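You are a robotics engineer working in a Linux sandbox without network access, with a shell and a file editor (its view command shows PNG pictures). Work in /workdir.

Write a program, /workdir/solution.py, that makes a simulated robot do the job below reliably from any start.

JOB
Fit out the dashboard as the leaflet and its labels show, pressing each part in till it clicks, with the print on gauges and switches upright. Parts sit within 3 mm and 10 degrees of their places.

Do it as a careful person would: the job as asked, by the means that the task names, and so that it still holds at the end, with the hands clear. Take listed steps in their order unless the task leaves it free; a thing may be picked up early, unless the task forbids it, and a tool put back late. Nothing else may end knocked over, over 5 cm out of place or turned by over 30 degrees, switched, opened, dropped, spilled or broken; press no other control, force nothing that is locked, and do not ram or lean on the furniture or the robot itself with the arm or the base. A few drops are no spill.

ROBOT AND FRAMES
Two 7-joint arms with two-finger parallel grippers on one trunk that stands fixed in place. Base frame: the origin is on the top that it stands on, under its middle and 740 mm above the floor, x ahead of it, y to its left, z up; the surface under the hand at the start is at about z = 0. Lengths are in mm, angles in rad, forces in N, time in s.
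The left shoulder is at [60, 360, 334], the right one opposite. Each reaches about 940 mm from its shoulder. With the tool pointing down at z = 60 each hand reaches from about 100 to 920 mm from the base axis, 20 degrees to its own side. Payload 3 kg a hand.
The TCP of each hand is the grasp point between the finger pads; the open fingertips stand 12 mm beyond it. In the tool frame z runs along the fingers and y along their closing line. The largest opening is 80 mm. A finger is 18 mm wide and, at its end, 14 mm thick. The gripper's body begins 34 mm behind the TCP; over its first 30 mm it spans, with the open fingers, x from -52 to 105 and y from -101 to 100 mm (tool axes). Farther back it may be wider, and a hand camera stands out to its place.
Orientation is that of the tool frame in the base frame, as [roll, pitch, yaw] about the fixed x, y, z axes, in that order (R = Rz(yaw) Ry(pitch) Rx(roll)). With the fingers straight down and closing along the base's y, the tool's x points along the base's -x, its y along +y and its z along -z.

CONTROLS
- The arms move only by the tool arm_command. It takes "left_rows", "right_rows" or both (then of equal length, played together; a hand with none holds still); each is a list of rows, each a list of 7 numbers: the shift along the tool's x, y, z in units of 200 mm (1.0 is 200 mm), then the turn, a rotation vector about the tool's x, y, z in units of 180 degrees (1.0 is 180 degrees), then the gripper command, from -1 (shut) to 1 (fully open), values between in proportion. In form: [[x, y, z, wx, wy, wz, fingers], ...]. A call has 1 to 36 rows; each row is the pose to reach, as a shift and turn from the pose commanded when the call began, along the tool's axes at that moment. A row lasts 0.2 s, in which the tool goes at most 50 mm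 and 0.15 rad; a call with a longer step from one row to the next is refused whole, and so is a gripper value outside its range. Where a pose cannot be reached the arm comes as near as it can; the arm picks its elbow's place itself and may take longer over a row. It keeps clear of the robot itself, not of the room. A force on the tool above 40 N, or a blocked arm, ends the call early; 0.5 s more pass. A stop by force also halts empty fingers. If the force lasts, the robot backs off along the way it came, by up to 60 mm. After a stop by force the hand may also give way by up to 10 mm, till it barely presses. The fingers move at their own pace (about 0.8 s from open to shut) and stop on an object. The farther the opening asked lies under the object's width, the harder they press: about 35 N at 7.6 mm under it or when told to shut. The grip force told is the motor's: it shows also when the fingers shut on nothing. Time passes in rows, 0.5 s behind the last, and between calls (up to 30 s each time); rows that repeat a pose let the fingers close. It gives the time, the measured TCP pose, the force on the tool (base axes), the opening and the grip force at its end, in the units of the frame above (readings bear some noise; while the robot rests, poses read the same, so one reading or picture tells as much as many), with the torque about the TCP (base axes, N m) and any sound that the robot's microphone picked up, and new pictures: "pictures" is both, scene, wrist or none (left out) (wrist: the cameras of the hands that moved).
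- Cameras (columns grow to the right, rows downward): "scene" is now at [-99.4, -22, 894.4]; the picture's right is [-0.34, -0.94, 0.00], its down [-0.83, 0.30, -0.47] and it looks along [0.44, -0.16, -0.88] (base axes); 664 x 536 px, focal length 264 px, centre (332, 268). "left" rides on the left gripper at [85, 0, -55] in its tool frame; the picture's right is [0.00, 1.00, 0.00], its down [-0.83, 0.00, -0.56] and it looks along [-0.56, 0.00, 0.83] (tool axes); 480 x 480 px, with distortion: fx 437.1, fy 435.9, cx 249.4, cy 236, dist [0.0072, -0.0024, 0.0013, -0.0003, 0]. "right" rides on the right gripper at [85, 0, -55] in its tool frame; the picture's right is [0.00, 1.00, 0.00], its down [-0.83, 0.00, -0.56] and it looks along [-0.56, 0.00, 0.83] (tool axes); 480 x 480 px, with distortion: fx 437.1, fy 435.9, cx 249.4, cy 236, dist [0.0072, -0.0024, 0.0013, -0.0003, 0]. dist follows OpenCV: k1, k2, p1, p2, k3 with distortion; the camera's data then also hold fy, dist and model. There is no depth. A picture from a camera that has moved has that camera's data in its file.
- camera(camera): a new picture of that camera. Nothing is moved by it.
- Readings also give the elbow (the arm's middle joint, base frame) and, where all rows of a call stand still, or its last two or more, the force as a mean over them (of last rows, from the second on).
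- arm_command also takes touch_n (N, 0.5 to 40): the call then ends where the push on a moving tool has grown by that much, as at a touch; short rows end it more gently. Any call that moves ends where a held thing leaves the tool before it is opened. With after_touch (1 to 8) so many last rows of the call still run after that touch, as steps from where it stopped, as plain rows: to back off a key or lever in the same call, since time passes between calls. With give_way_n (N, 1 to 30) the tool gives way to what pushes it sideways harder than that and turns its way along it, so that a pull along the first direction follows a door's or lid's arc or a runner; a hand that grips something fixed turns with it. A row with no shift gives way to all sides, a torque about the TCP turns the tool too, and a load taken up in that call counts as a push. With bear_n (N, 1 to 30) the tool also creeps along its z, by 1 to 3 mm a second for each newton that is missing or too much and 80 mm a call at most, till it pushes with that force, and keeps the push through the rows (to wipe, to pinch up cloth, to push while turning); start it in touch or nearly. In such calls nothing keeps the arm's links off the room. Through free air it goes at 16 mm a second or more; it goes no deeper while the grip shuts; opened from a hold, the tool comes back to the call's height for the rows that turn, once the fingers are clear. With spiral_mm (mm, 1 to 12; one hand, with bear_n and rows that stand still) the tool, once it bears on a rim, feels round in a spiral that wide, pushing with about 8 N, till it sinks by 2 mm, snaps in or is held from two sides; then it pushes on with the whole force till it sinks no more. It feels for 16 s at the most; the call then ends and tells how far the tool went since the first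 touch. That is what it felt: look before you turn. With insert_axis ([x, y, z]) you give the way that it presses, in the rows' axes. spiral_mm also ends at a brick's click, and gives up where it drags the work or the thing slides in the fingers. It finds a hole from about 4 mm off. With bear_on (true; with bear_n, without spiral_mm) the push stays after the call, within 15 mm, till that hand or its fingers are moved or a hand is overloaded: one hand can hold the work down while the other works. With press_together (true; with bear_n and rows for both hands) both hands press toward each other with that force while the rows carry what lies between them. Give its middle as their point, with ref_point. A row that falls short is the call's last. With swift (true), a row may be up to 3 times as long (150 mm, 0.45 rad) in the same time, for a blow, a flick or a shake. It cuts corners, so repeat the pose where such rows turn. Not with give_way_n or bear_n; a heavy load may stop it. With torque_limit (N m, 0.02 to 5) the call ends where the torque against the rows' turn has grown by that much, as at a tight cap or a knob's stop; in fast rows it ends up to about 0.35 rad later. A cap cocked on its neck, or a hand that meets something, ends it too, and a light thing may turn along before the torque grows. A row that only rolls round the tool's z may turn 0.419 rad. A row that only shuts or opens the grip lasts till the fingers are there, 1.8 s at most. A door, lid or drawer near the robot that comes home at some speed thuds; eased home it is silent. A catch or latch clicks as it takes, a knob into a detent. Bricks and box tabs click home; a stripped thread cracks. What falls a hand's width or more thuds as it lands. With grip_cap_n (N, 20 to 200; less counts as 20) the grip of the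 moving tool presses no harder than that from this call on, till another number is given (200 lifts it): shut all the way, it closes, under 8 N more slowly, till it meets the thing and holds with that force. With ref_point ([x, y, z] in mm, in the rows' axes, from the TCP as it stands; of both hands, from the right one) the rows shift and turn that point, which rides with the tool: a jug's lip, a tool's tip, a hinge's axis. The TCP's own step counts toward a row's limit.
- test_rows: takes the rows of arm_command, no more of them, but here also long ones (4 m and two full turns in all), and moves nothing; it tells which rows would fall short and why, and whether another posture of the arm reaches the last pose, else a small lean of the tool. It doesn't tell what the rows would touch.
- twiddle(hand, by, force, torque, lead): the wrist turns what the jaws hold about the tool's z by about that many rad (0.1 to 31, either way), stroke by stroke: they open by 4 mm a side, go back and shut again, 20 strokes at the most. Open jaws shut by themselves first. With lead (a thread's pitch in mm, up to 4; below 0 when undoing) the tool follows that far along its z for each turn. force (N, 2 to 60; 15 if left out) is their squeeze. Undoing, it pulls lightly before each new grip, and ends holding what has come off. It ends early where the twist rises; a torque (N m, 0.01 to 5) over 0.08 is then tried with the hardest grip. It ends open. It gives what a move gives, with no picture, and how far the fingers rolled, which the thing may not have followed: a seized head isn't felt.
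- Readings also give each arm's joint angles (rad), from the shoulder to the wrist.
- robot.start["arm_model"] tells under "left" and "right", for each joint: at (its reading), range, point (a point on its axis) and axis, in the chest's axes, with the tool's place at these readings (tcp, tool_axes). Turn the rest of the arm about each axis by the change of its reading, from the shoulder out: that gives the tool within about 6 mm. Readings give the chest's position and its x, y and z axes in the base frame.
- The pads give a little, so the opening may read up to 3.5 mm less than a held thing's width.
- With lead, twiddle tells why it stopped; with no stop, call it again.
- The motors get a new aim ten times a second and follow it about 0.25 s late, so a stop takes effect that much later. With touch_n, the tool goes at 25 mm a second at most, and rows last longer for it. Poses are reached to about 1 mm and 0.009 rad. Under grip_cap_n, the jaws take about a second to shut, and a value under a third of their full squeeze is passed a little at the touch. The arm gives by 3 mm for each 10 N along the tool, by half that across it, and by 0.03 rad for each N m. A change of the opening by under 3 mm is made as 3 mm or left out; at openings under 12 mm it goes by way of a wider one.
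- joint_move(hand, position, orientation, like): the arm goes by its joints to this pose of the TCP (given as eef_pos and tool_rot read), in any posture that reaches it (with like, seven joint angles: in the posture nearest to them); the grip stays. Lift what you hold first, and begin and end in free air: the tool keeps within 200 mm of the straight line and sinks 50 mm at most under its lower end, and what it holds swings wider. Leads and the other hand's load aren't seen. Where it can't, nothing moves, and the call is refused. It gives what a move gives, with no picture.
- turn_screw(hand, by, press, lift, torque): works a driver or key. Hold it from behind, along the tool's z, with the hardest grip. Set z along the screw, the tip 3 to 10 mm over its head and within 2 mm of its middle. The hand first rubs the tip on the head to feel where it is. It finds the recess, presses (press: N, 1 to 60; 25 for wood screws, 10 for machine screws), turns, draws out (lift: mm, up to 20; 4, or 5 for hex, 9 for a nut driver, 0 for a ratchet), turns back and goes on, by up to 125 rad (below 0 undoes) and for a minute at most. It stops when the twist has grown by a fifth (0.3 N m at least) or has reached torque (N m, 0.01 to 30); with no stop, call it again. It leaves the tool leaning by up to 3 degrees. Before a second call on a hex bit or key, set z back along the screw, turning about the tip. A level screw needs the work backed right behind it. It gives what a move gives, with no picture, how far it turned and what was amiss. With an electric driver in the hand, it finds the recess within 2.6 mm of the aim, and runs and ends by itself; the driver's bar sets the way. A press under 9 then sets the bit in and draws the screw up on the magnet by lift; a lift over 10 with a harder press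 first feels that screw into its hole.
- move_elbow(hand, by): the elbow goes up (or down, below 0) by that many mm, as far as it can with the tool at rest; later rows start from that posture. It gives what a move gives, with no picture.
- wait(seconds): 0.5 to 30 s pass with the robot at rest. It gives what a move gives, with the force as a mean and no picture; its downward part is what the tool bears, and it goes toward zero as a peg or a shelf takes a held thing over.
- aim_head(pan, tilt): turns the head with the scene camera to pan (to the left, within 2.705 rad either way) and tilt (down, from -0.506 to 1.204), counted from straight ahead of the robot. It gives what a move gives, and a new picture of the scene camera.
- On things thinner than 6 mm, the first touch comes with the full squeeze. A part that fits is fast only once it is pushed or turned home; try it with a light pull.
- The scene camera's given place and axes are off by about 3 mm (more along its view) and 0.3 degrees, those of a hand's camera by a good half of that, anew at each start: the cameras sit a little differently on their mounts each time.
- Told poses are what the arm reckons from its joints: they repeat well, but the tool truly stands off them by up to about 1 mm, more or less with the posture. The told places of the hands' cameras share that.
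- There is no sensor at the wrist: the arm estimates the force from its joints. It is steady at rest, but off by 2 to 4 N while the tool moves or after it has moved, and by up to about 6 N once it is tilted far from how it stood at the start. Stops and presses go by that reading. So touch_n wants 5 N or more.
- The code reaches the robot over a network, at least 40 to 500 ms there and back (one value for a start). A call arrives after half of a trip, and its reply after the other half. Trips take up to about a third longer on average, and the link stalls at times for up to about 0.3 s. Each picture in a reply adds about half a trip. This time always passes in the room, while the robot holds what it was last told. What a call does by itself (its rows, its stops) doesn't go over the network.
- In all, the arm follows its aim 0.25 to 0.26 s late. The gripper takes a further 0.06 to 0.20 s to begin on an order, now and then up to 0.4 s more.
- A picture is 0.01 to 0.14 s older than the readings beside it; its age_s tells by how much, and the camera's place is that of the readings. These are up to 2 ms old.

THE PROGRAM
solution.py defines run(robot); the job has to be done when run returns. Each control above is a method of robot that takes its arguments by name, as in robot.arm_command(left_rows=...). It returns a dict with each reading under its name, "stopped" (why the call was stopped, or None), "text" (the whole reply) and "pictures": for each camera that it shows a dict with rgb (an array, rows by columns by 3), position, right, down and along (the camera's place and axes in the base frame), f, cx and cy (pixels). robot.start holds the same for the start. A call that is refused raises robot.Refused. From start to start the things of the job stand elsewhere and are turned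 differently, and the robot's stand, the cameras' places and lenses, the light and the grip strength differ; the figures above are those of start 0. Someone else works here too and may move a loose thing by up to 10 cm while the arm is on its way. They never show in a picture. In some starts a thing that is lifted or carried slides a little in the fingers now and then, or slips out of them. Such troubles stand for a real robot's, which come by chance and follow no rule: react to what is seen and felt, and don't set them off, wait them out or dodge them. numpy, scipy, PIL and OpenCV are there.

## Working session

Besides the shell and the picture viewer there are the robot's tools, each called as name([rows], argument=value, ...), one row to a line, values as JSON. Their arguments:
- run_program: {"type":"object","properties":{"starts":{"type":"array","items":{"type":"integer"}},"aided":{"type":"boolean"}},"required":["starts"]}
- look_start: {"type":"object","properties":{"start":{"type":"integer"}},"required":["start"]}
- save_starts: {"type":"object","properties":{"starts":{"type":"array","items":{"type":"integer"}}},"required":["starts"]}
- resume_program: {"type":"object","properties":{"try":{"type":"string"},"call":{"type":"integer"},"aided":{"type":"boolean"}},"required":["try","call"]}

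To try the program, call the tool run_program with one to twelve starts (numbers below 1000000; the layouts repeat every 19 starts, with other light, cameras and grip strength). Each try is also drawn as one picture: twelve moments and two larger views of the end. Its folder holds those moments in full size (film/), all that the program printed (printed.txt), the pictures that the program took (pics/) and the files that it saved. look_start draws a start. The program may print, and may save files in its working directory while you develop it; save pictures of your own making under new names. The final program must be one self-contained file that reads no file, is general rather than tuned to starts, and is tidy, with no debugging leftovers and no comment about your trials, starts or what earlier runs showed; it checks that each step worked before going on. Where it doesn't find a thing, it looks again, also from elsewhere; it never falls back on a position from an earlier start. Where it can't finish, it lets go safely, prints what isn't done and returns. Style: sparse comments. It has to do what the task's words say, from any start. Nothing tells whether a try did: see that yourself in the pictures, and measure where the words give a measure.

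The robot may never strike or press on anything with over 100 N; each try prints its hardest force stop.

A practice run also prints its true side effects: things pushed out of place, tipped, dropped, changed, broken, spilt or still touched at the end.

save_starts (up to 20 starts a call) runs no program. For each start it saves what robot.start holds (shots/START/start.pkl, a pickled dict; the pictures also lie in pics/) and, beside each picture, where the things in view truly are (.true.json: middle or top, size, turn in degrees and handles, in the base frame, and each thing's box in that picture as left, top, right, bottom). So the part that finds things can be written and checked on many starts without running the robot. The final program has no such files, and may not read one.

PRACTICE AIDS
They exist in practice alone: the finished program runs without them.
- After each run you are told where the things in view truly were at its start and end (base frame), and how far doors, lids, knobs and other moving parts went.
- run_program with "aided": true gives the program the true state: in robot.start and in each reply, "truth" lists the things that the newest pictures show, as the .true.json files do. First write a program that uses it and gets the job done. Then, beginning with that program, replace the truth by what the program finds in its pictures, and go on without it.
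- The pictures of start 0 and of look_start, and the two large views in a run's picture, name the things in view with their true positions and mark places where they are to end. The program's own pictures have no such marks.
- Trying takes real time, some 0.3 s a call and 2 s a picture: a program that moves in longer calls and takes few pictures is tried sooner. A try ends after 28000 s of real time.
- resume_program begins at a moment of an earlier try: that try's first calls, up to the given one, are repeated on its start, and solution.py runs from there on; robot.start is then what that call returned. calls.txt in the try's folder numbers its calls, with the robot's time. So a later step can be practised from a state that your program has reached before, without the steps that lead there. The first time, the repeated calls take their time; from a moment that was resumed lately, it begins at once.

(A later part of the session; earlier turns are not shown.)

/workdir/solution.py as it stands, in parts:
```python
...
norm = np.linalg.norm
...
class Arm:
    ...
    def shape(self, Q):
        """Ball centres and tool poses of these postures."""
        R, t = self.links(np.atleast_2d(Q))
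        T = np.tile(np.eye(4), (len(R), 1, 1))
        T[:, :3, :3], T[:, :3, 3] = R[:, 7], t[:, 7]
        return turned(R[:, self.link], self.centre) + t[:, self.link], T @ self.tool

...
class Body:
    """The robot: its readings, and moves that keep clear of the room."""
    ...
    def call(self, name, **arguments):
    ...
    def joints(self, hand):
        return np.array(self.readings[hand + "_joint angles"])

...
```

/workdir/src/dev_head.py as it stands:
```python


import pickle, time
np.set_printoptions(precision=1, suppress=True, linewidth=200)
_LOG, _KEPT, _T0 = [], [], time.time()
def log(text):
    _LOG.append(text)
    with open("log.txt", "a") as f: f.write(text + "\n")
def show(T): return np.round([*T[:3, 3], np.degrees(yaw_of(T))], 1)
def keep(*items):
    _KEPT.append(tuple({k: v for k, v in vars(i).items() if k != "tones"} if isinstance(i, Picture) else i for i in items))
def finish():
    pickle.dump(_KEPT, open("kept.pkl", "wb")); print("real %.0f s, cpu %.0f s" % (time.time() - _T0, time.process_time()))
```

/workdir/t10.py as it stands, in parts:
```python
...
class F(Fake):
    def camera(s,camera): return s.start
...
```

```bash
cd /workdir; grep -v "  see " runs/015_start1/log.txt | cut -c1-170; grep -h "see HORN" runs/015_start1/log.txt
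```

```text
missing fuse cover
panel [ 447.  -300.9   44.   -45. ]
FUEL gauge: t 28 right cost 1.7 head 60 lean 0 h 38.0 
  grip 56.6 of 58 off [0.1 0.  0. ] 
  hand 0.78 [ 0.4  1.6 -0.1] [ 0.1 -0.9 -0. ] slid 0.81 [-0.6  1.7  1.2] [ 0.  -0.2  0. ] width 56.6
  hole 0.68 [ 0.6  1.5 -1.5] aim [-0.2 -0.2  3.7] in 21.8 of 22.5 clicks 0
    ! arm_command stopped in row 1 (right hand): the force on the tool passed its limit at 40 N (the readings are from after the stop); the commanded pose is now the meas
  press 24: top 3.9 clicks 1 stopped in row 15 (right hand): the forc
VOLTS gauge: t 67 right cost 1.4 head 60 lean 0 h 38.0 
VOLTS gauge: t 69 right cost 1.4 head 60 lean 0 h 38.0 
  grip 56.6 of 58 off [-0.1  0.4 -0.1] 
  hand 0.88 [-0.1  2.1  0.3] [-0.1 -0.1 -0. ] slid 0.89 [-0.2  2.1  0.3] [-0.1 -0.2 -0. ] width 56.6
  hole 0.68 [ 1.   1.8 -1. ] aim [-0.2  0.2  3.5] in 22.7 of 24.0 clicks 0
  press 24: top 3.8 clicks 1 stopped in row 18 (right hand): the forc
TRIM gauge: t 108 right cost 1.7 head 120 lean 0 h 38.0 
  grip 56.6 of 58 off [0.7 0.  0.1] 
  hand 0.86 [-0.5  1.8 -0.2] [0.1 0.  0. ] slid 0.88 [-0.7  1.8 -0.1] [ 0.2 -0.2  0. ] width 56.6
  hole 0.76 [ 0.2 -0.2 -1.1] aim [-0.1 -0.   3.2] in 22.3 of 22.5 clicks 0
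  press 24: top 3.6 clicks 1 stopped in row 19 (right hand): the forc
NAV switch: t 143 left cost 1.8 head 270 lean 0 h 39.5 
    ! joint_move stopped (left hand): the force on the tool passed its limit at 40 N (the readings are from after the stop); the commanded pose is now the measured one
TROUBLE the left arm stopped: stopped (left hand): the force on the tool passed its limit at 40 N (the readings are from after the stop); the commanded pose is now the me
NAV switch: t 151 left cost 1.6 head 270 lean 0 h 39.5 
    unlike left [-0.34, -0.39, -0.14, -0.14, -0.08, 0.52, 0.17]
    ! joint_move stopped (left hand): the arm was blocked; the commanded pose is now the measured one
TROUBLE the left arm stopped: stopped (left hand): the arm was blocked; the commanded pose is now the measured one
NAV switch: t 153 left cost 1.6 head 270 lean 0 h 39.5 
  grip 21.4 of 22.3 off [-0.3 -0.   0.1] 
  hand 0.69 [-0.6  0.8  0.4] [-0.1  0.6  0.2] slid 0.74 [-1.2  0.7  0.9] [-0.4  0.5  0.5] width 21.4
  hole 0.80 [4.2 1.4 0.7] aim [0.2 0.5 2.8] in 19.3 of 22.0 clicks 0
  push 19.3 clicks 0
  press 24: top 0.9 clicks 1 
ANCHOR switch: t 196 left cost 1.3 head 270 lean 0 h 39.5 
  grip 21.4 of 22.3 off [0.8 0.1 0.6] 
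  hand 0.72 [-0.5  0.4  0.1] [-0.1  0.4  0.1] slid 0.69 [-0.8  0.4  0.3] [-0.4  0.4  0.1] width 21.4
  hole 0.82 [4.2 1.6 1. ] aim [ 0.4 -0.5  2.4] in 19.7 of 22.0 clicks 0
  push 19.7 clicks 0
  press 24: top 0.9 clicks 0 
    ! arm_command stopped in row 11 (left hand): the force on the tool passed its limit at 43 N (the readings are from after the stop); the commanded pose is now the meas
  press 34: top 0.4 clicks 1 stopped in row 11 (left hand): the force
BILGE switch: t 239 left cost 1.8 head 270 lean 0 h 39.5 
  grip 21.4 of 22.3 off [0.6 0.3 0.1] 
  hand 0.72 [-0.7  0.3  0.4] [-0.1  0.4  0. ] slid 0.74 [-1.1  0.3  0.7] [-0.3  0.3  0. ] width 21.4
  hole 0.81 [4.1 1.8 1. ] aim [ 0.4 -0.3  3.1] in 20.0 of 22.0 clicks 0
  push 19.9 clicks 0
  press 24: top 0.7 clicks 0 
    ! arm_command stopped in row 12 (left hand): the force on the tool passed its limit at 41 N (the readings are from after the stop); the commanded pose is now the meas
  press 34: top 0.2 clicks 1 stopped in row 12 (left hand): the force
HORN switch: t 277 left cost 1.9 head 270 lean 0 h 39.5 
  grip 21.4 of 22.3 off [ 0.2 -0.5  0.2] 
  hand 0.72 [-1.1  0.5 -0.2] [-0.   0.3 -0.2] slid 0.73 [-1.5  0.5  0. ] [-0.2  0.2 -0.4] width 21.4
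  hole 0.81 [4.2 1.7 1. ] aim [0.2 0.1 2.7] in 20.5 of 22.0 clicks 0
  push 20.5 clicks 0
  press 24: top 0.7 clicks 0 
    ! arm_command stopped in row 13 (left hand): the force on the tool passed its limit at 40 N (the readings are from after the stop); the commanded pose is now the meas
  press 34: top 0.5 clicks 1 stopped in row 13 (left hand): the force
DECK switch: t 319 right cost 3.6 head 180 lean 0 h 32.0 
  LOST DECK switch at [134.3 -40.2   0.5 -39.7]
DECK switch: t 342 right cost 3.4 head 180 lean 0 h 32.0 
  LOST DECK switch at [133.9 -36.    1.3 -40.1]
DECK switch: t 364 right cost 3.4 head 180 lean 0 h 32.0 
  LOST DECK switch at [133.8 -36.    1.3 -40.1]
    unlike right [-0.85, 0.2, 0.33, -0.08, 0.52, 0.53, -0.47]
DECK switch: t 385 right cost 3.4 head 180 lean 0 h 32.0 
  LOST DECK switch at [134.2 -36.1   1.3 -40.2]
DECK switch: t 407 right cost 3.4 head 180 lean 0 h 32.0 
    unlike right [-0.77, 0.03, 0.27, 0.03, 0.66, -0.13, -0.58]
  LOST DECK switch at [133.9 -36.2   1.3 -40.1]
DECK switch: t 432 right cost 3.4 head 180 lean 0 h 32.0 
  LOST DECK switch at [133.9 -36.1   1.4 -40.2]
DECK switch: t 452 right cost 3.4 head 180 lean 0 h 32.0 
  LOST DECK switch at [133.9 -36.    1.3 -40. ]
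DECK switch: t 475 right cost 3.4 head 180 lean 0 h 32.0 
  LOST DECK switch at [133.9 -36.1   1.3 -40.1]
PUMP switch: t 486 left cost 6.3 head 180 lean -24 h 32.0 
  grip 46.0 of 46.6 off [0.6 0.3 0.3] 
TROUBLE the left arm refused a move: it found no way there; nothing moved
  see HORN switch like 0.90 found 0.89 at [ 206.6 -151.    -0.1  -68.4] moved 3.0
  see HORN switch like 0.93 found 0.85 at [ 209.7 -148.4   -1.2  -68. ] moved 4.1
  see HORN switch like 0.91 found 0.90 at [ 210.9 -149.2   -0.8  -68.2] moved 1.5
```

```bash
cd /workdir && awk '$2>135 && $2<160' runs/015_start1/calls.txt; ls runs/015_start1/film; grep "see DECK" runs/015_start1/log.txt | head -8; for s in 2 3 5; do echo == $s; grep -E "TROUBLE|LOST|!|width [0-9.]* ->|unlike|drift|missing|RELAY" runs/015_start$s/log.txt | cut -c1-150; done
```

```text
64 136.3 s arm_command
65 137.2 s arm_command
66 141.6 s arm_command
67 142.9 s arm_command
68 147.1 s joint_move
69 149.7 s joint_move
70 151.0 s joint_move
71 152.7 s joint_move
72 154.5 s joint_move
73 156.4 s joint_move
74 157.9 s joint_move
75 158.1 s camera
00_0s.png
01_24s.png
02_57s.png
03_86s.png
04_108s.png
05_142s.png
06_167s.png
07_209s.png
08_265s.png
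09_335s.png
10_414s.png
11_506s.png
  see DECK switch like 0.90 found 0.85 at [134.3 -40.2   0.5 -39.7] moved 3.5
  see DECK switch like 0.87 found 0.85 at [134.6 -41.3  -2.4 -40. ] moved 1.1
  see DECK switch like 0.86 found 0.85 at [134.6 -41.3  -2.4 -40. ] moved 1.1
  see DECK switch like 0.85 found 0.85 at [134.6 -41.3  -2.4 -40. ] moved 1.1
  see DECK switch like 0.87 found 0.85 at [134.6 -41.3  -2.4 -40. ] 
  see DECK switch like 0.87 found 0.85 at [134.6 -41.3  -2.4 -40. ] 
  see DECK switch like 0.87 found 0.85 at [134.6 -41.3  -2.4 -40. ] 
  see DECK switch like 0.88 found 0.82 at [133.9 -36.    1.3 -40.1] 
== 2
missing 
    ! arm_command stopped in row 11 (right hand): the force on the tool passed its limit at 43 N (the readings are from after the stop); the commanded
TROUBLE the DECK switch did not click
    ! arm_command stopped in row 3 (right hand): the force on the tool passed its limit at 40 N (the readings are from after the stop); the commanded 
    drift right [0.29, -0.48, -0.21, -0.02, 0.32, 0.45, -0.18]
    width 29.3 -> 30.4 in slide at [ 578.7 -335.4   82.3  -74.7] 
    width 29.3 -> 30.4 in slide at [ 579.3 -334.8   75.7  -74.7] 
    width 29.3 -> 30.4 in slide at [ 579.4 -335.    69.4  -74.7] stopped in row 7 (right hand): the force on the tool changed by as much as was asked;
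== 3
missing 
    ! arm_command stopped in row 11 (right hand): the force on the tool passed its limit at 44 N (the readings are from after the stop); the commanded
    ! arm_command stopped in row 10 (left hand): the force on the tool passed its limit at 42 N (the readings are from after the stop); the commanded 
    ! arm_command stopped in row 3 (left hand): the held thing left the tool; the commanded pose is now the measured one
    width 46.2 -> 2.3 in slide at [ 199.6 -345.6  106.9  -10. ] stopped in row 3 (left hand): the held thing left the tool; the commanded pose is now 
    width 46.2 -> 0.0 in approach at [ 199.6 -345.6  106.8   -9.9] None
TROUBLE the ANCHOR switch slipped out
TROUBLE the ANCHOR switch is out of reach
  LOST ANCHOR switch at [ 910.3 -503.9    0.    75. ]
  LOST ANCHOR switch at [ 686.  -398.2    0.   -15. ]
  LOST ANCHOR switch at [ 901.  -506.6    0.   105. ]
  LOST DECK switch at [ 196.6 -162.    -0.4  -51.4]
    unlike left [-0.83, 0.15, 0.22, 0.04, 0.72, -0.18, -0.55]
    unlike right [-3.68, 0.13, -0.54, -0.02, -1.87, 1.67, 0.13]
    unlike left [-0.73, 0.09, -0.05, -0.04, 0.47, 0.2, -0.49]
TROUBLE the ANCHOR switch is not to be seen
TROUBLE the left arm refused a move: it found no way there; nothing moved
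    unlike left [-0.61, 0.11, 0.24, 0.03, 0.49, -0.13, -0.4]
    unlike left [1.65, 0.31, 0.36, -0.11, -0.95, 1.29, 0.48]
    ! arm_command heard: pop
  LOST HORN switch at [ 148.4 -221.3   -0.8  -39.7]
  LOST HORN switch at [ 151.7 -215.9    0.   -45. ]
  LOST HORN switch at [ 156.5 -216.9    0.   135. ]
    unlike left [-0.01, 0.09, -0.05, 0.07, -0.47, -0.28, -0.72]
    ! joint_move heard: thud
    ! joint_move stopped (left hand): the held thing left the tool; the commanded pose is now the measured one
TROUBLE the fingers missed the HORN switch
TROUBLE the fingers missed the HORN switch
TROUBLE the fingers missed the HORN switch
TROUBLE the fingers missed the HORN switch
TROUBLE the fingers missed the HORN switch
    ! arm_command stopped in row 3 (left hand): the force on the tool passed its limit at 40 N (the readings are from after the stop); the commanded p
    ! arm_command stopped in row 12 (left hand): the force on the tool passed its limit at 42 N (the readings are from after the stop); the commanded 
    drift right [0.0, -0.44, 0.05, 0.05, 0.05, 0.4, 0.07]
    ! arm_command stopped in row 10 (right hand): the force on the tool passed its limit at 43 N (the readings are from after the stop); the commanded
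  LOST ANCHOR switch at [ 844.7 -422.7    0.    75. ]
    width 29.4 -> 30.1 in slide at [ 577.8 -333.1   82.2  -75.4] 
    width 29.4 -> 30.4 in slide at [ 577.9 -333.    77.1  -74.9] 
    width 29.4 -> 30.4 in slide at [ 578.3 -332.7   68.8  -75.4] 
== 5
missing 
    unlike left [-0.37, 0.17, 0.09, -0.03, 0.05, 0.13, -0.35]
    ! arm_command stopped in row 10 (right hand): the force on the tool passed its limit at 42 N (the readings are from after the stop); the commanded
    unlike left [-0.35, 0.12, -0.3, -0.07, -0.13, 0.25, -0.35]
    ! joint_move stopped (left hand): the force on the tool passed its limit at 40 N (the readings are from after the stop); the commanded pose is now
TROUBLE the left arm stopped: stopped (left hand): the force on the tool passed its limit at 40 N (the readings are from after the stop); the commande
    unlike left [-0.89, -0.21, -0.2, 0.16, 0.26, 0.07, 0.19]
    ! joint_move stopped (left hand): the force on the tool passed its limit at 40 N (the readings are from after the stop); the commanded pose is now
TROUBLE the left arm stopped: stopped (left hand): the force on the tool passed its limit at 40 N (the readings are from after the stop); the commande
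    unlike left [-0.31, -0.39, -0.14, -0.04, 0.09, 0.36, 0.1]
    ! joint_move stopped (left hand): the force on the tool passed its limit at 40 N (the readings are from after the stop); the commanded pose is now
TROUBLE the left arm stopped: stopped (left hand): the force on the tool passed its limit at 40 N (the readings are from after the stop); the commande
    unlike left [-0.55, -0.43, -0.03, -0.14, 0.14, 0.12, -0.01]
    ! joint_move stopped (left hand): the force on the tool passed its limit at 66 N (the readings are from after the stop); the commanded pose is now
TROUBLE the left arm stopped: stopped (left hand): the force on the tool passed its limit at 66 N (the readings are from after the stop); the commande
    unlike left [-0.37, -0.16, -0.3, -0.29, -0.08, 0.53, -0.05]
    ! joint_move stopped (left hand): the force on the tool passed its limit at 40 N (the readings are from after the stop); the commanded pose is now
TROUBLE the left arm stopped: stopped (left hand): the force on the tool passed its limit at 40 N (the readings are from after the stop); the commande
    unlike left [-0.54, -0.45, -0.07, 0.01, 0.18, 0.29, -0.12]
    ! joint_move stopped (left hand): the force on the tool passed its limit at 40 N (the readings are from after the stop); the commanded pose is now
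TROUBLE the left arm stopped: stopped (left hand): the force on the tool passed its limit at 40 N (the readings are from after the stop); the commande
    unlike left [-0.45, -0.41, -0.18, -0.42, 0.03, 0.21, -0.04]
    ! joint_move stopped (left hand): the force on the tool passed its limit at 40 N (the readings are from after the stop); the commanded pose is now
TROUBLE the left arm stopped: stopped (left hand): the force on the tool passed its limit at 40 N (the readings are from after the stop); the commande
    unlike left [-0.42, -0.47, -0.26, -0.03, -0.04, -0.26, -0.26]
    ! joint_move stopped (left hand): the force on the tool passed its limit at 40 N (the readings are from after the stop); the commanded pose is now
TROUBLE the left arm stopped: stopped (left hand): the force on the tool passed its limit at 40 N (the readings are from after the stop); the commande
    unlike left [-0.44, -0.51, -0.18, -0.2, 0.06, 0.32, -0.02]
    ! joint_move stopped (left hand): the force on the tool passed its limit at 40 N (the readings are from after the stop); the commanded pose is now
TROUBLE the left arm stopped: stopped (left hand): the force on the tool passed its limit at 40 N (the readings are from after the stop); the commande
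    unlike left [-0.41, -0.64, -0.18, 0.19, 0.12, -0.01, 0.03]
    ! joint_move stopped (left hand): the force on the tool passed its limit at 40 N (the readings are from after the stop); the commanded pose is now
TROUBLE the left arm stopped: stopped (left hand): the force on the tool passed its limit at 40 N (the readings are from after the stop); the commande
    ! arm_command stopped in row 9 (right hand): the force on the tool passed its limit at 40 N (the readings are from after the stop); the commanded 
    width 29.2 -> 30.3 in slide at [ 577.  -337.2   84.  -104.9] 
    width 29.2 -> 30.6 in slide at [ 576.9 -338.1   77.7 -104.9] 
    width 29.2 -> 30.6 in slide at [ 577.6 -337.5   69.6 -104.9] 
    width 29.2 -> 30.6 in slide at [ 577.8 -336.6   68.4 -104.8] 
```

View /workdir/runs/015_start1/film.png

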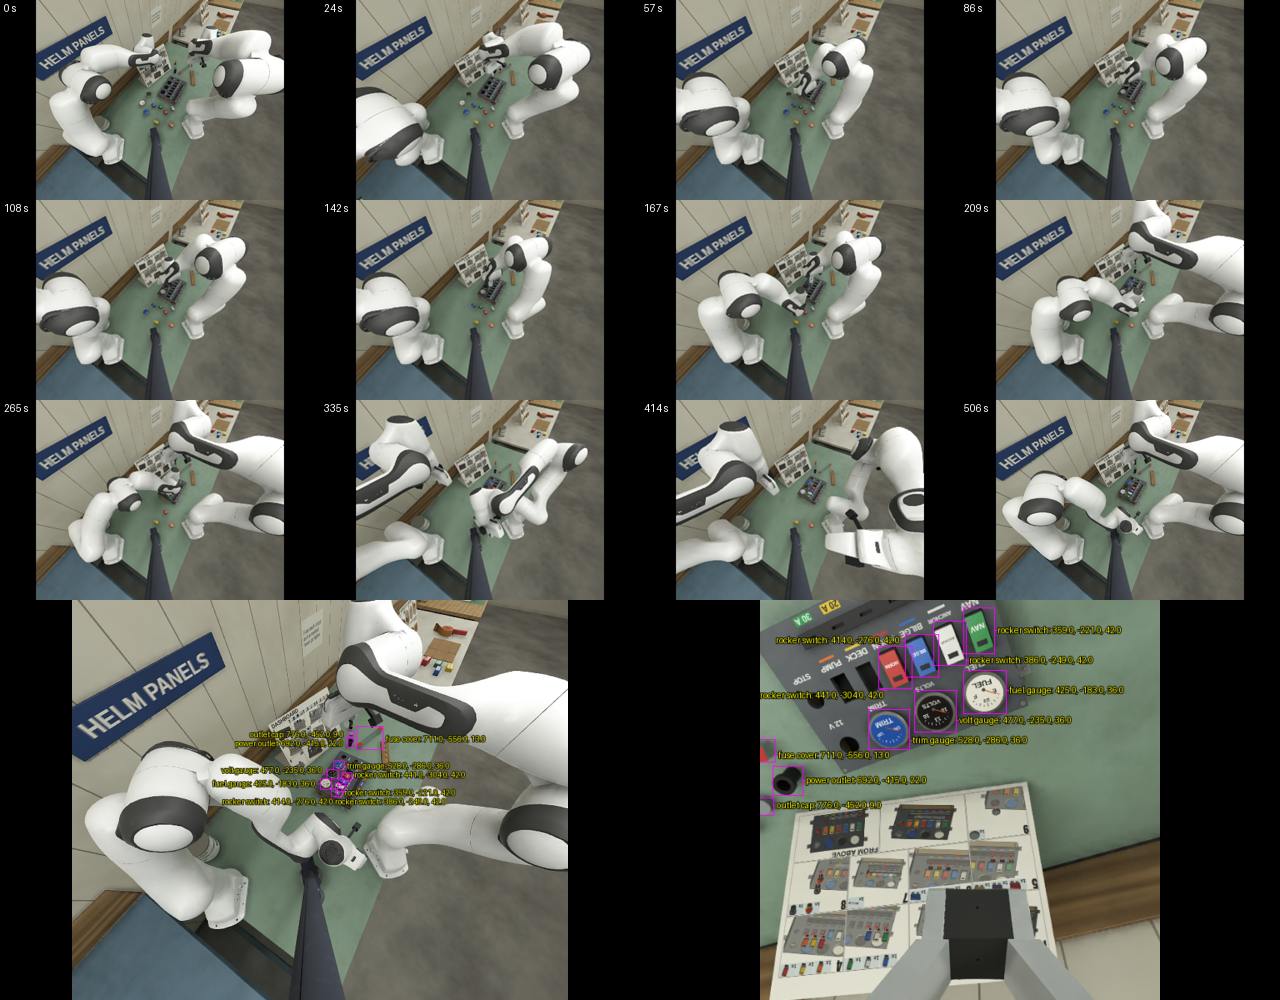

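```bash
cd /workdir && grep -n -B3 -A3 "TROUBLE" runs/015_start5/log.txt | head -24 | cut -c1-120; awk '$2>120 && $2<175' runs/015_start5/calls.txt; cat xbase.py | head -60
```

```text
34-NAV switch: t 131 left cost 2.1 head 360 lean 0 h 32.0 
35-    unlike left [-0.35, 0.12, -0.3, -0.07, -0.13, 0.25, -0.35]
36-    ! joint_move stopped (left hand): the force on the tool passed its limit at 40 N (the readings are from after the
37:TROUBLE the left arm stopped: stopped (left hand): the force on the tool passed its limit at 40 N (the readings are f
38-NAV switch: t 140 left cost 1.9 head 360 lean 0 h 32.0 
39-    unlike left [-0.89, -0.21, -0.2, 0.16, 0.26, 0.07, 0.19]
40-    ! joint_move stopped (left hand): the force on the tool passed its limit at 40 N (the readings are from after the
41:TROUBLE the left arm stopped: stopped (left hand): the force on the tool passed its limit at 40 N (the readings are f
42-NAV switch: t 141 left cost 1.9 head 360 lean 0 h 32.0 
43-    unlike left [-0.31, -0.39, -0.14, -0.04, 0.09, 0.36, 0.1]
44-    ! joint_move stopped (left hand): the force on the tool passed its limit at 40 N (the readings are from after the
45:TROUBLE the left arm stopped: stopped (left hand): the force on the tool passed its limit at 40 N (the readings are f
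46-NAV switch: t 144 left cost 1.8 head 360 lean 0 h 32.0 
47-    unlike left [-0.55, -0.43, -0.03, -0.14, 0.14, 0.12, -0.01]
48-    ! joint_move stopped (left hand): the force on the tool passed its limit at 66 N (the readings are from after the
49:TROUBLE the left arm stopped: stopped (left hand): the force on the tool passed its limit at 66 N (the readings are f
50-NAV switch: t 146 left cost 1.8 head 360 lean 0 h 32.0 
51-    unlike left [-0.37, -0.16, -0.3, -0.29, -0.08, 0.53, -0.05]
52-    ! joint_move stopped (left hand): the force on the tool passed its limit at 40 N (the readings are from after the
53:TROUBLE the left arm stopped: stopped (left hand): the force on the tool passed its limit at 40 N (the readings are f
54-NAV switch: t 146 left cost 1.8 head 360 lean 0 h 32.0 
55-    unlike left [-0.54, -0.45, -0.07, 0.01, 0.18, 0.29, -0.12]
56-    ! joint_move stopped (left hand): the force on the tool passed its limit at 40 N (the readings are from after the
57:TROUBLE the left arm stopped: stopped (left hand): the force on the tool passed its limit at 40 N (the readings are f
63 120.5 s arm_command
64 121.7 s arm_command
65 122.8 s arm_command
66 124.4 s arm_command
67 125.1 s arm_command
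68 129.7 s arm_command
69 130.9 s arm_command
70 134.3 s joint_move
71 136.9 s joint_move
72 138.5 s joint_move
73 139.6 s joint_move
74 141.0 s joint_move
75 143.2 s joint_move
76 144.4 s joint_move
77 145.6 s joint_move
78 146.5 s joint_move
79 147.5 s joint_move
80 148.5 s joint_move
81 149.4 s joint_move
82 150.6 s joint_move
83 151.9 s joint_move
84 152.9 s joint_move
85 154.4 s joint_move
86 157.2 s joint_move
87 159.3 s joint_move
88 159.4 s camera
89 162.4 s arm_command
90 164.4 s arm_command
91 165.8 s arm_command
92 166.9 s arm_command
93 168.1 s arm_command
94 169.7 s joint_move
95 171.1 s joint_move
96 172.6 s joint_move
97 172.6 s camera
import numpy as np, pickle
from scipy.spatial.transform import Rotation as Rot
CAM=np.array([85,0,-55.]); AL=np.array([-0.5615,0,0.8275])
def down(yaw,tilt=0,roll=0):
    return Rot.from_euler('z',yaw,degrees=True).as_matrix()@np.diag([-1.,1,-1])@Rot.from_euler('y',tilt,degrees=True).as_matrix()@Rot.from_euler('x',roll,degrees=True).as_matrix()
class X:
    def __init__(s,robot):
        s.robot=robot; s.r=robot.start; s.g={h:s.r[h+'_opening']/40-1 if s.r[h+'_finger_force']<3 else -1 for h in('left','right')}; s.shots={}
    def pose(s,h): return np.array(s.r[h+'_eef_pos']),Rot.from_euler('xyz',s.r[h+'_tool_rot']).as_matrix()
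    def rep(s,h,tag=''):
        r=s.r; extra=[l for l in r['text'].split('\n') if not l.startswith(('left','right','chest','head','time_s','stops so far'))]
        print('%.1f'%r['time_s'],h[0],tag,r[h+'_eef_pos'],r[h+'_tool_rot'],'F',r[h+'_contact_force'],'o',r[h+'_opening'],r[h+'_finger_force'],' '.join(extra).replace('(right hand)','').split('; the commanded')[0])
    def move(s,h,p,R=None,g=None,step=45,hold=0,quiet=False,**kw):
        p0,R0=s.pose(h); R=R0 if R is None else R
        if g is not None: s.g[h]=min(1,max(-1,g/40-1))
        d=R0.T@(np.array(p,float)-p0); w=Rot.from_matrix(R0.T@R).as_rotvec()
        n=int(max(np.linalg.norm(d)/step,np.linalg.norm(w)/0.14))+1
        rows=[[*(d*k/n/200),*(w*k/n/np.pi),s.g[h]] for k in range(1,n+1)]
        rows+=[rows[-1]]*hold
        s.r=s.robot.arm_command(**{h+'_rows':rows},**kw)
        if not quiet or s.r['stopped']: s.rep(h,str(np.round(p,1)))
        return s.r
    def rel(s,h,d,**kw): return s.move(h,s.pose(h)[0]+np.array(d,float),**kw)
    def grip(s,h,g,**kw):
        s.g[h]=min(1,max(-1,g/40-1)); s.r=s.robot.arm_command(**{h+'_rows':[[0]*6+[s.g[h]]]*2},**kw); s.rep(h,'grip')
    def shot(s,h,name):
        s.shots[name]=s.robot.camera(camera=h)['pictures'][h]; pickle.dump(s.shots,open('shots.pkl','wb'))
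    def look(s,h,target,dist,yaw,tilt,name=None):
        R=down(yaw,tilt); s.move(h,np.array(target,float)-R@(AL*dist+CAM),R,quiet=True)
        if name: s.shot(h,name)
```

```bash
cd /workdir && cat > probe.py <<'E'
import sys,glob
src=''.join(open(f).read() for f in sorted(glob.glob('/workdir/src/p*.py')))+open('/workdir/src/dev_head.py').read()
open('/workdir/solution.py','w').write(src+'\n'+sys.stdin.read())
E
python probe.py <<'E'
def run(robot):
    r=robot.start
    print(r['text'])
    r=dict(r); r['arm_model']=r.get('arm_model')
    b=Body(robot)
    q=b.joints('left'); goal=q-np.array([-0.35, 0.12, -0.3, -0.07, -0.13, 0.25, -0.35])
    robot.camera(camera='scene'); robot.camera(camera='left')
    robot.aim_head(pan=0.9,tilt=1.0)
    for s in np.arange(0.05,1.01,0.05):
        g=q+s*(goal-q); T=b.arm['left'].shape(g)[1][0]
        st=b.call('joint_move',hand='left',position=T[:3,3].tolist(),orientation=Rotation.from_matrix(T[:3,:3]).as_euler('xyz').tolist(),like=g.tolist())
        print(round(s,2),b.readings['left_eef_pos'],b.readings['left_contact_force'],b.readings['left_joint angles'],st[:50])
        if st or norm(b.readings['left_contact_force'])>15: break
    robot.camera(camera='scene')
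E
```

```text
(no output)
```

resume_program(try="015_start5", call=73)

```text
start 5: the program ran to its end; ended at 143 s after 5 calls; force stops 2, the hardest at 42 N; side effects: none; picture: runs/016_start5/film.png
truly, at the start (base frame, mm): fuel gauge middle [158.0, 50.0, 20.0], turned -55.0 degrees; volt gauge middle [393.0, -52.0, 20.0], turned -21.0 degrees; trim gauge middle [322.0, 64.0, 20.0], turned -48.0 degrees; rocker switch middle [327.0, -152.0, 18.0], turned -54.0 degrees; blade fuse middle [625.0, -557.0, 19.0], turned -44.0 degrees; rocker switch middle [251.0, -184.0, 18.0], turned -45.0 degrees; blade fuse middle [703.0, -631.0, 19.0], turned -44.0 degrees; rocker switch middle [286.0, -61.0, 18.0], turned -72.0 degrees; blade fuse middle [573.0, -507.0, 19.0], turned -44.0 degrees; rocker switch middle [166.0, -165.0, 18.0], turned -41.0 degrees; blade fuse middle [677.0, -606.0, 19.0], turned -44.0 degrees; rocker switch middle [177.0, -33.0, 18.0], turned -26.0 degrees; blade fuse middle [599.0, -532.0, 19.0], turned -44.0 degrees; rocker switch middle [205.0, -104.0, 18.0], turned -58.0 degrees; blade fuse middle [651.0, -581.0, 19.0], turned -44.0 degrees; fuse cover middle [684.0, -514.0, 13.0], turned -48.0 degrees
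truly, at the end (base frame, mm): fuel gauge middle [425.0, -183.0, 36.0], turned -46.0 degrees; volt gauge middle [477.0, -235.0, 36.0], turned -45.0 degrees; trim gauge middle [528.0, -286.0, 36.0], turned -45.0 degrees; rocker switch middle [327.0, -152.0, 18.0], turned -54.0 degrees; blade fuse middle [625.0, -557.0, 19.0], turned -44.0 degrees; rocker switch middle [251.0, -184.0, 18.0], turned -45.0 degrees; blade fuse middle [703.0, -631.0, 19.0], turned -44.0 degrees; rocker switch middle [286.0, -61.0, 18.0], turned -72.0 degrees; blade fuse middle [573.0, -507.0, 19.0], turned -44.0 degrees; rocker switch middle [166.0, -165.0, 18.0], turned -41.0 degrees; blade fuse middle [677.0, -606.0, 19.0], turned -44.0 degrees; rocker switch middle [177.0, -33.0, 18.0], turned -26.0 degrees; blade fuse middle [599.0, -532.0, 19.0], turned -44.0 degrees; rocker switch middle [205.0, -104.0, 18.0], turned -58.0 degrees; blade fuse middle [651.0, -581.0, 19.0], turned -44.0 degrees; fuse cover middle [684.0, -514.0, 13.0], turned -48.0 degrees
time_s: 139.6
left_eef_pos: [162.4, 496.5, 887.8]
left_tool_rot: [-2.211, 0.838, -1.541]
left_contact_force: [-9.3, -3.7, -1.9]
left_moment: [0.38, -0.45, -0.44]
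left_opening: 79.9
left_finger_force: 0.1
left_joint angles: [-1.0, -1.07, -0.115, 1.799, 0.436, 1.368, 0.208]
left_elbow: [-75.9, 164.9, 557.9]
right_eef_pos: [390.0, -360.2, 330.0]
right_tool_rot: [-3.138, 0.004, -3.14]
right_contact_force: [0.3, -0.2, -1.2]
right_moment: [0.07, -0.09, -0.05]
right_opening: 0.0
right_finger_force: 34.4
right_joint angles: [0.016, -0.7, -0.014, 2.719, -0.014, 1.119, 0.009]
right_elbow: [-80.1, -363.0, 629.0]
chest position: [-0.1, -0.2, 334.2]
chest axes: [[1.0, 0.0, 0.0], [0.0, 1.0, 0.0], [0.0, 0.0, 1.0]]
head pan, tilt: [-0.283, 1.058]
stops so far: 2, the hardest at 42 N
stopped (left hand): the force on the tool passed its limit at 40 N (the readings are from after the stop); the commanded pose is now the measured one
0.05 [168.6, 492.9, 886.2] [-11.7, 9.9, -11.9] [-0.983, -1.082, -0.113, 1.826, 0.466, 1.342, 0.209]
```

```bash
cd /workdir && ls runs/016_start5/pics | tail; cat > e.py <<'E'
import cv2,glob,numpy as np
fs=sorted(f for f in glob.glob('/workdir/runs/016_start5/pics/*.png'))[-4:]
print(fs)
ims=[cv2.imread(f) for f in fs]; ims=[np.pad(i,((0,536-i.shape[0]),(0,664-i.shape[1]),(0,0))) for i in ims]
cv2.imwrite('/workdir/v/a.png',np.vstack([np.hstack(ims[:2]),np.hstack(ims[2:])]))
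E
python e.py
```

```text
094_scene.json
094_scene.png
095_left.json
095_left.png
096_scene.json
096_scene.png
098_scene.json
098_scene.png
['/workdir/runs/016_start5/pics/094_scene.png', '/workdir/runs/016_start5/pics/095_left.png', '/workdir/runs/016_start5/pics/096_scene.png', '/workdir/runs/016_start5/pics/098_scene.png']
```

View /workdir/v/a.png

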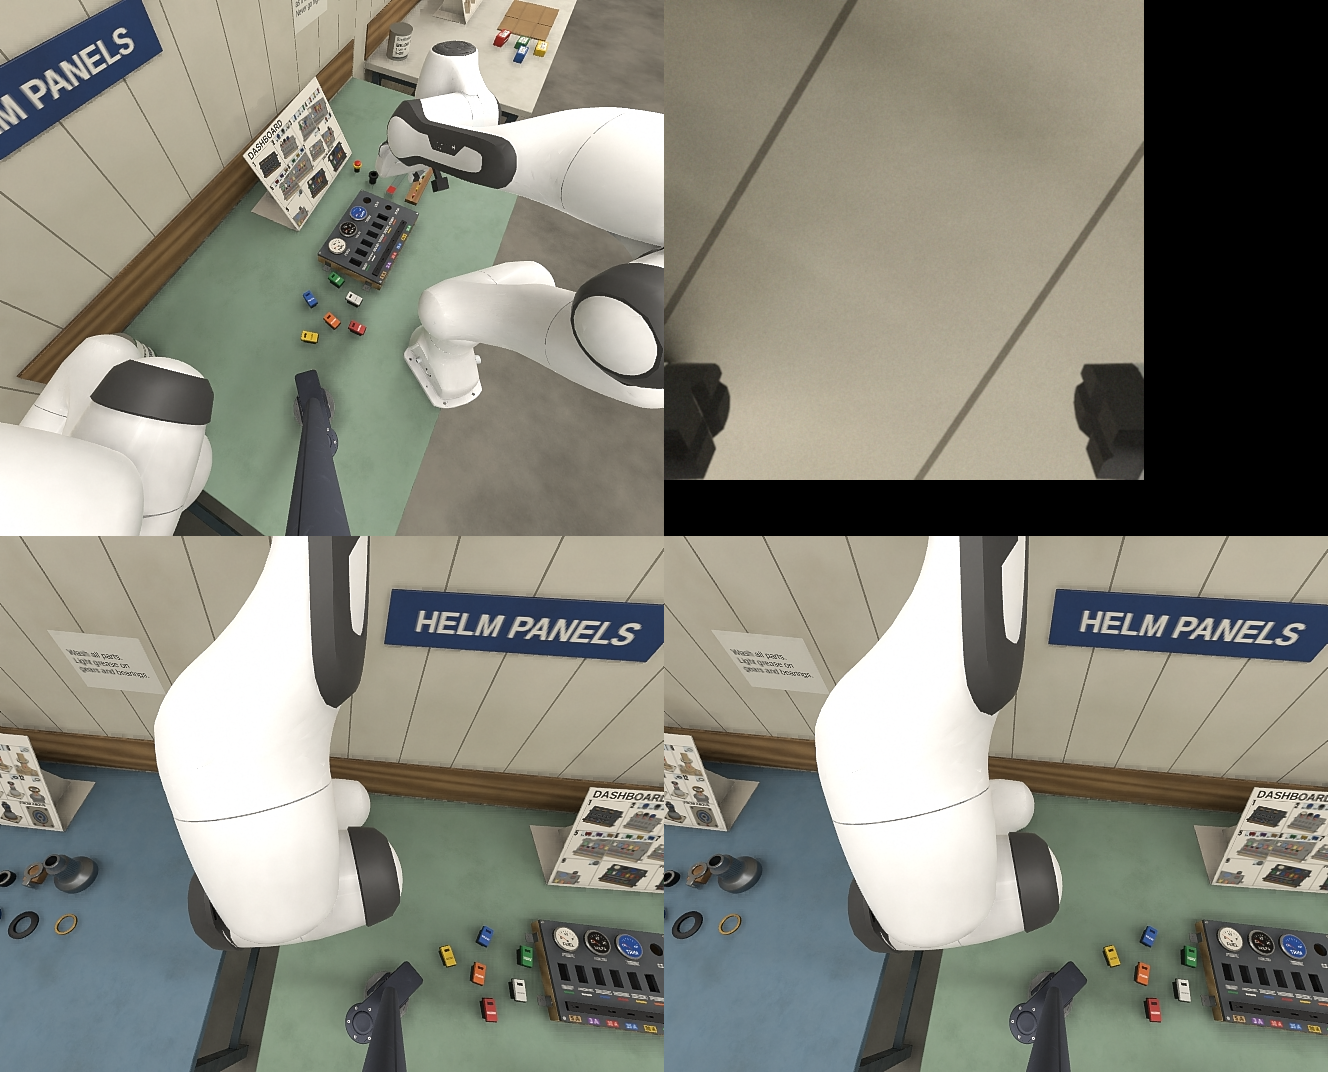

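```bash
cd /workdir && python probe.py <<'E'
def run(robot):
    for pan,tilt in ((0.9,0.1),(0.0,0.1),(-1.2,0.4),(2.4,0.5)):
        robot.aim_head(pan=pan,tilt=tilt)
E
```

```text
(no output)
```

resume_program(try="015_start5", call=73)

```text
start 5: the program ran to its end; ended at 149 s after 4 calls; force stops 1, the hardest at 40 N; side effects: none; picture: runs/017_start5/film.png
truly, at the start (base frame, mm): fuel gauge middle [158.0, 50.0, 20.0], turned -55.0 degrees; volt gauge middle [393.0, -52.0, 20.0], turned -21.0 degrees; trim gauge middle [322.0, 64.0, 20.0], turned -48.0 degrees; rocker switch middle [327.0, -152.0, 18.0], turned -54.0 degrees; blade fuse middle [625.0, -557.0, 19.0], turned -44.0 degrees; rocker switch middle [251.0, -184.0, 18.0], turned -45.0 degrees; blade fuse middle [703.0, -631.0, 19.0], turned -44.0 degrees; rocker switch middle [286.0, -61.0, 18.0], turned -72.0 degrees; blade fuse middle [573.0, -507.0, 19.0], turned -44.0 degrees; rocker switch middle [166.0, -165.0, 18.0], turned -41.0 degrees; blade fuse middle [677.0, -606.0, 19.0], turned -44.0 degrees; rocker switch middle [177.0, -33.0, 18.0], turned -26.0 degrees; blade fuse middle [599.0, -532.0, 19.0], turned -44.0 degrees; rocker switch middle [205.0, -104.0, 18.0], turned -58.0 degrees; blade fuse middle [651.0, -581.0, 19.0], turned -44.0 degrees; fuse cover middle [684.0, -514.0, 13.0], turned -48.0 degrees
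truly, at the end (base frame, mm): fuel gauge middle [425.0, -183.0, 36.0], turned -46.0 degrees; volt gauge middle [477.0, -235.0, 36.0], turned -45.0 degrees; trim gauge middle [528.0, -286.0, 36.0], turned -45.0 degrees; blade fuse middle [625.0, -557.0, 19.0], turned -44.0 degrees; blade fuse middle [703.0, -631.0, 19.0], turned -44.0 degrees; blade fuse middle [573.0, -507.0, 19.0], turned -44.0 degrees; blade fuse middle [677.0, -606.0, 19.0], turned -44.0 degrees; blade fuse middle [599.0, -532.0, 19.0], turned -44.0 degrees; blade fuse middle [651.0, -581.0, 19.0], turned -44.0 degrees; fuse cover middle [684.0, -514.0, 13.0], turned -48.0 degrees; power outlet middle [689.0, -397.0, 22.0], turned -62.0 degrees; outlet cap middle [774.0, -479.0, 9.0], turned -41.0 degrees; stop button middle [762.0, -361.0, 22.0], turned -58.0 degrees
```

```bash
cd /workdir && sed -i 's/016_start5/017_start5/' e.py && python e.py
```

```text
['/workdir/runs/017_start5/pics/095_scene.png', '/workdir/runs/017_start5/pics/096_scene.png', '/workdir/runs/017_start5/pics/097_scene.png', '/workdir/runs/017_start5/pics/098_scene.png']
```

View /workdir/v/a.png

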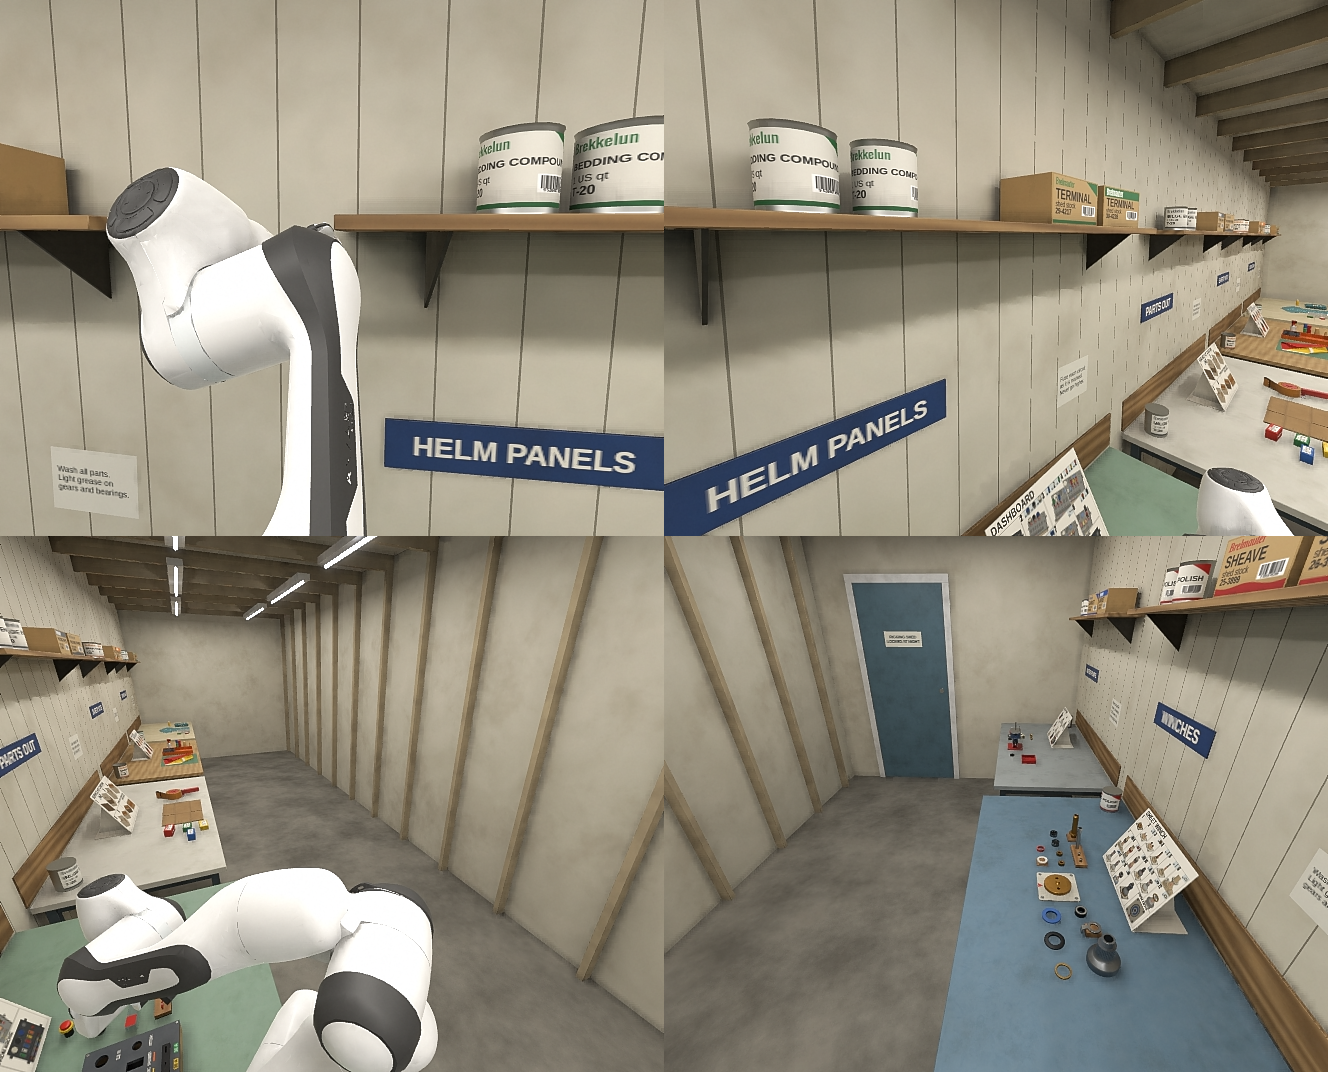

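```bash
cd /workdir && awk '/^ANCHOR switch/{f=1} /^DECK switch/{f=0} f' runs/015_start3/log.txt | grep -vE "see (DECK|PUMP|power|stop|outlet|fuse)" | cut -c1-160 | head -70; grep -A12 "^DECK" runs/015_start2/log.txt | grep -v see | cut -c1-150 | head -12
```

```text
ANCHOR switch: t 214 left cost 5.1 head 360 lean 24 h 32.0 
  see ANCHOR switch like 0.93 found 0.78 at [ 200.  -345.7   -3.2  -10.3] moved 4.5
ANCHOR switch: t 223 left cost 4.4 head 180 lean 24 h 32.0 
  see ANCHOR switch like 0.94 found 0.78 at [ 200.2 -345.7   -3.4  -10.2] moved 0.1
  grip 46.2 of 46.6 off [ 0.2 -0.2  0.2] 
    ! arm_command stopped in row 3 (left hand): the held thing left the tool; the commanded pose is now the measured one
    width 46.2 -> 2.3 in slide at [ 199.6 -345.6  106.9  -10. ] stopped in row 3 (left hand): the held thing left the tool; the commanded pose is now the measur
    width 46.2 -> 0.0 in approach at [ 199.6 -345.6  106.8   -9.9] None
TROUBLE the ANCHOR switch slipped out
  see HORN switch like 0.92 found 0.98 at [ 149.5 -221.9   -1.4  -39.6] moved 3.1
TROUBLE the ANCHOR switch is out of reach
ANCHOR switch: t 254 right cost 5.8 head 90 lean -36 h 39.5 
  LOST ANCHOR switch at [ 910.3 -503.9    0.    75. ]
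ANCHOR switch: t 275 right cost 2.4 head 180 lean 0 h 32.0 
  LOST ANCHOR switch at [ 686.  -398.2    0.   -15. ]
ANCHOR switch: t 288 right cost 5.8 head 270 lean 24 h 39.5 
  LOST ANCHOR switch at [ 901.  -506.6    0.   105. ]
  see HORN switch like 0.92 found 0.86 at [ 148.4 -221.3   -0.8  -39.7] moved 1.2
  LOST DECK switch at [ 196.6 -162.    -0.4  -51.4]
  see BILGE switch like 0.90 found 1.00 at [218.1 -80.    1.2 -50.5] moved 5.7
  see ANCHOR switch like 0.49 found 0.36 at [ 763.4 -454.2   -0.1  -51.6] 
  see ANCHOR switch like 0.49 found 0.37 at [ 763.3 -454.3   -0.1  -52. ] 
  see ANCHOR switch like 0.47 found 0.38 at [ 761.4 -450.8   -0.   -32.3] 
    unlike left [-0.83, 0.15, 0.22, 0.04, 0.72, -0.18, -0.55]
    unlike right [-3.68, 0.13, -0.54, -0.02, -1.87, 1.67, 0.13]
    unlike left [-0.73, 0.09, -0.05, -0.04, 0.47, 0.2, -0.49]
TROUBLE the ANCHOR switch is not to be seen
BILGE switch: t 462 left cost 2.1 head 270 lean 0 h 39.5 
TROUBLE the left arm refused a move: it found no way there; nothing moved
BILGE switch: t 462 left cost 2.1 head 270 lean 0 h 39.5 
    unlike left [-0.61, 0.11, 0.24, 0.03, 0.49, -0.13, -0.4]
    unlike left [1.65, 0.31, 0.36, -0.11, -0.95, 1.29, 0.48]
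  see BILGE switch like 0.93 found 0.90 at [214.  -78.2  -1.5 -50.5] moved 4.5
  grip 21.4 of 22.3 off [ 1.2 -0.4 -0.1] 
  hand 0.73 [-0.3 -1.8  0.8] [0.  0.5 0. ] slid 0.71 [-0.6 -1.8  1.1] [-0.   0.4  0.1] width 21.4
  hole 0.80 [-4.8  1.6 -3.8] aim [-0.7  0.1  3.4] in 20.1 of 22.0 clicks 0
  push 20.3 clicks 0
  press 24: top 0.5 clicks 0 
  press 34: top -3.5 clicks 1 
    ! arm_command heard: pop
HORN switch: t 535 left cost 2.5 head 270 lean 0 h 39.5 
  see HORN switch like 0.74 found 0.55 at [ 149.4 -221.7   -0.4  140.4] moved 1.1
  see HORN switch like 0.74 found 0.69 at [ 149.4 -221.8   -0.7  -39.5] moved 1.1
  see HORN switch like 0.72 found 0.55 at [ 149.4 -221.7   -0.4  140.4] moved 1.1
  LOST HORN switch at [ 148.4 -221.3   -0.8  -39.7]
  see ANCHOR switch like 0.56 found 0.42 at [ 114.1 -258.     0.4 -134.8] 
  see HORN switch like 0.75 found 0.69 at [ 149.4 -221.8   -0.7  -39.5] 
  see HORN switch like 0.74 found 0.55 at [ 149.4 -221.7   -0.5  140.4] 
  see HORN switch like 0.74 found 0.55 at [ 149.4 -221.7   -0.5  140.4] 
  see ANCHOR switch like 0.58 found 0.44 at [ -32.1 -293.5    0.4 -145.2] 
  see ANCHOR switch like 0.58 found 0.44 at [ -31.7 -295.     0.4 -148.9] 
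  see ANCHOR switch like 0.58 found 0.43 at [ -32.  -293.5    0.5 -144.8] 
  see HORN switch like 0.75 found 0.85 at [128.5 -55.4   0.5 -30.6] 
  see HORN switch like 0.75 found 0.86 at [128.5 -55.4   0.5 -30.6] 
  see HORN switch like 0.56 found 0.45 at [ 150.  -221.6    0.   140.8] 
HORN switch: t 550 left cost 2.1 head 270 lean 0 h 39.5 
  see HORN switch like 0.69 found 0.74 at [ 149.9 -222.    -0.9  -39.6] moved 6.4
  see HORN switch like 0.69 found 0.60 at [ 150.1 -221.6    0.6  140. ] moved 5.9
  see HORN switch like 0.68 found 0.60 at [ 150.1 -221.6    0.6  140. ] moved 5.9
  LOST HORN switch at [ 151.7 -215.9    0.   -45. ]
  see HORN switch like 0.69 found 0.59 at [ 150.1 -221.6    0.5  140. ] 
  see HORN switch like 0.69 found 0.74 at [ 149.9 -222.    -0.9  -39.6] 
  see HORN switch like 0.68 found 0.60 at [ 150.1 -221.6    0.5  140. ] 
  see HORN switch like 0.73 found 0.64 at [127.8 -59.2   0.  -28.9] 
  see HORN switch like 0.73 found 0.64 at [127.8 -59.2   0.  -28.8] 
  see HORN switch like 0.61 found 0.51 at [ 149.3 -225.2   -0.   -38.5] 
HORN switch: t 571 left cost 3.1 head 90 lean 0 h 39.5 
  see HORN switch like 0.63 found 0.51 at [ 150.  -222.1    0.   140.7] moved 8.3
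  see HORN switch like 0.63 found 0.67 at [ 149.9 -222.4   -0.9  -39.1] moved 8.5
  LOST HORN switch at [ 156.5 -216.9    0.   135. ]
DECK switch: t 300 right cost 2.2 head 180 lean 0 h 32.0 
  grip 45.9 of 46.6 off [0.2 0.5 0.3] 
  hand 0.68 [-1.4 -0.  -0.4] [ 0.1 -0.1 -0.1] slid 0.70 [-1.7 -0.  -0.1] [ 0.  -0.1 -0.1] width 45.9
  hole 0.87 [2.5 1.6 1.1] aim [ 0.4 -0.6  3.5] in 1.5 of 19.0 clicks 0
  spiral 20.5 off [-0.8 -0.7] clicks 0
  press 24: top -1.3 clicks 0 
    ! arm_command stopped in row 11 (right hand): the force on the tool passed its limit at 43 N (the readings are from after the stop); the commanded
  press 34: top -0.9 clicks 0 stopped in row 11 (right hand): the forc
TROUBLE the DECK switch did not click
PUMP switch: t 346 left cost 4.9 head 180 lean -24 h 32.0 
  grip 46.3 of 46.6 off [-0.2  0.  -0.2] 
```

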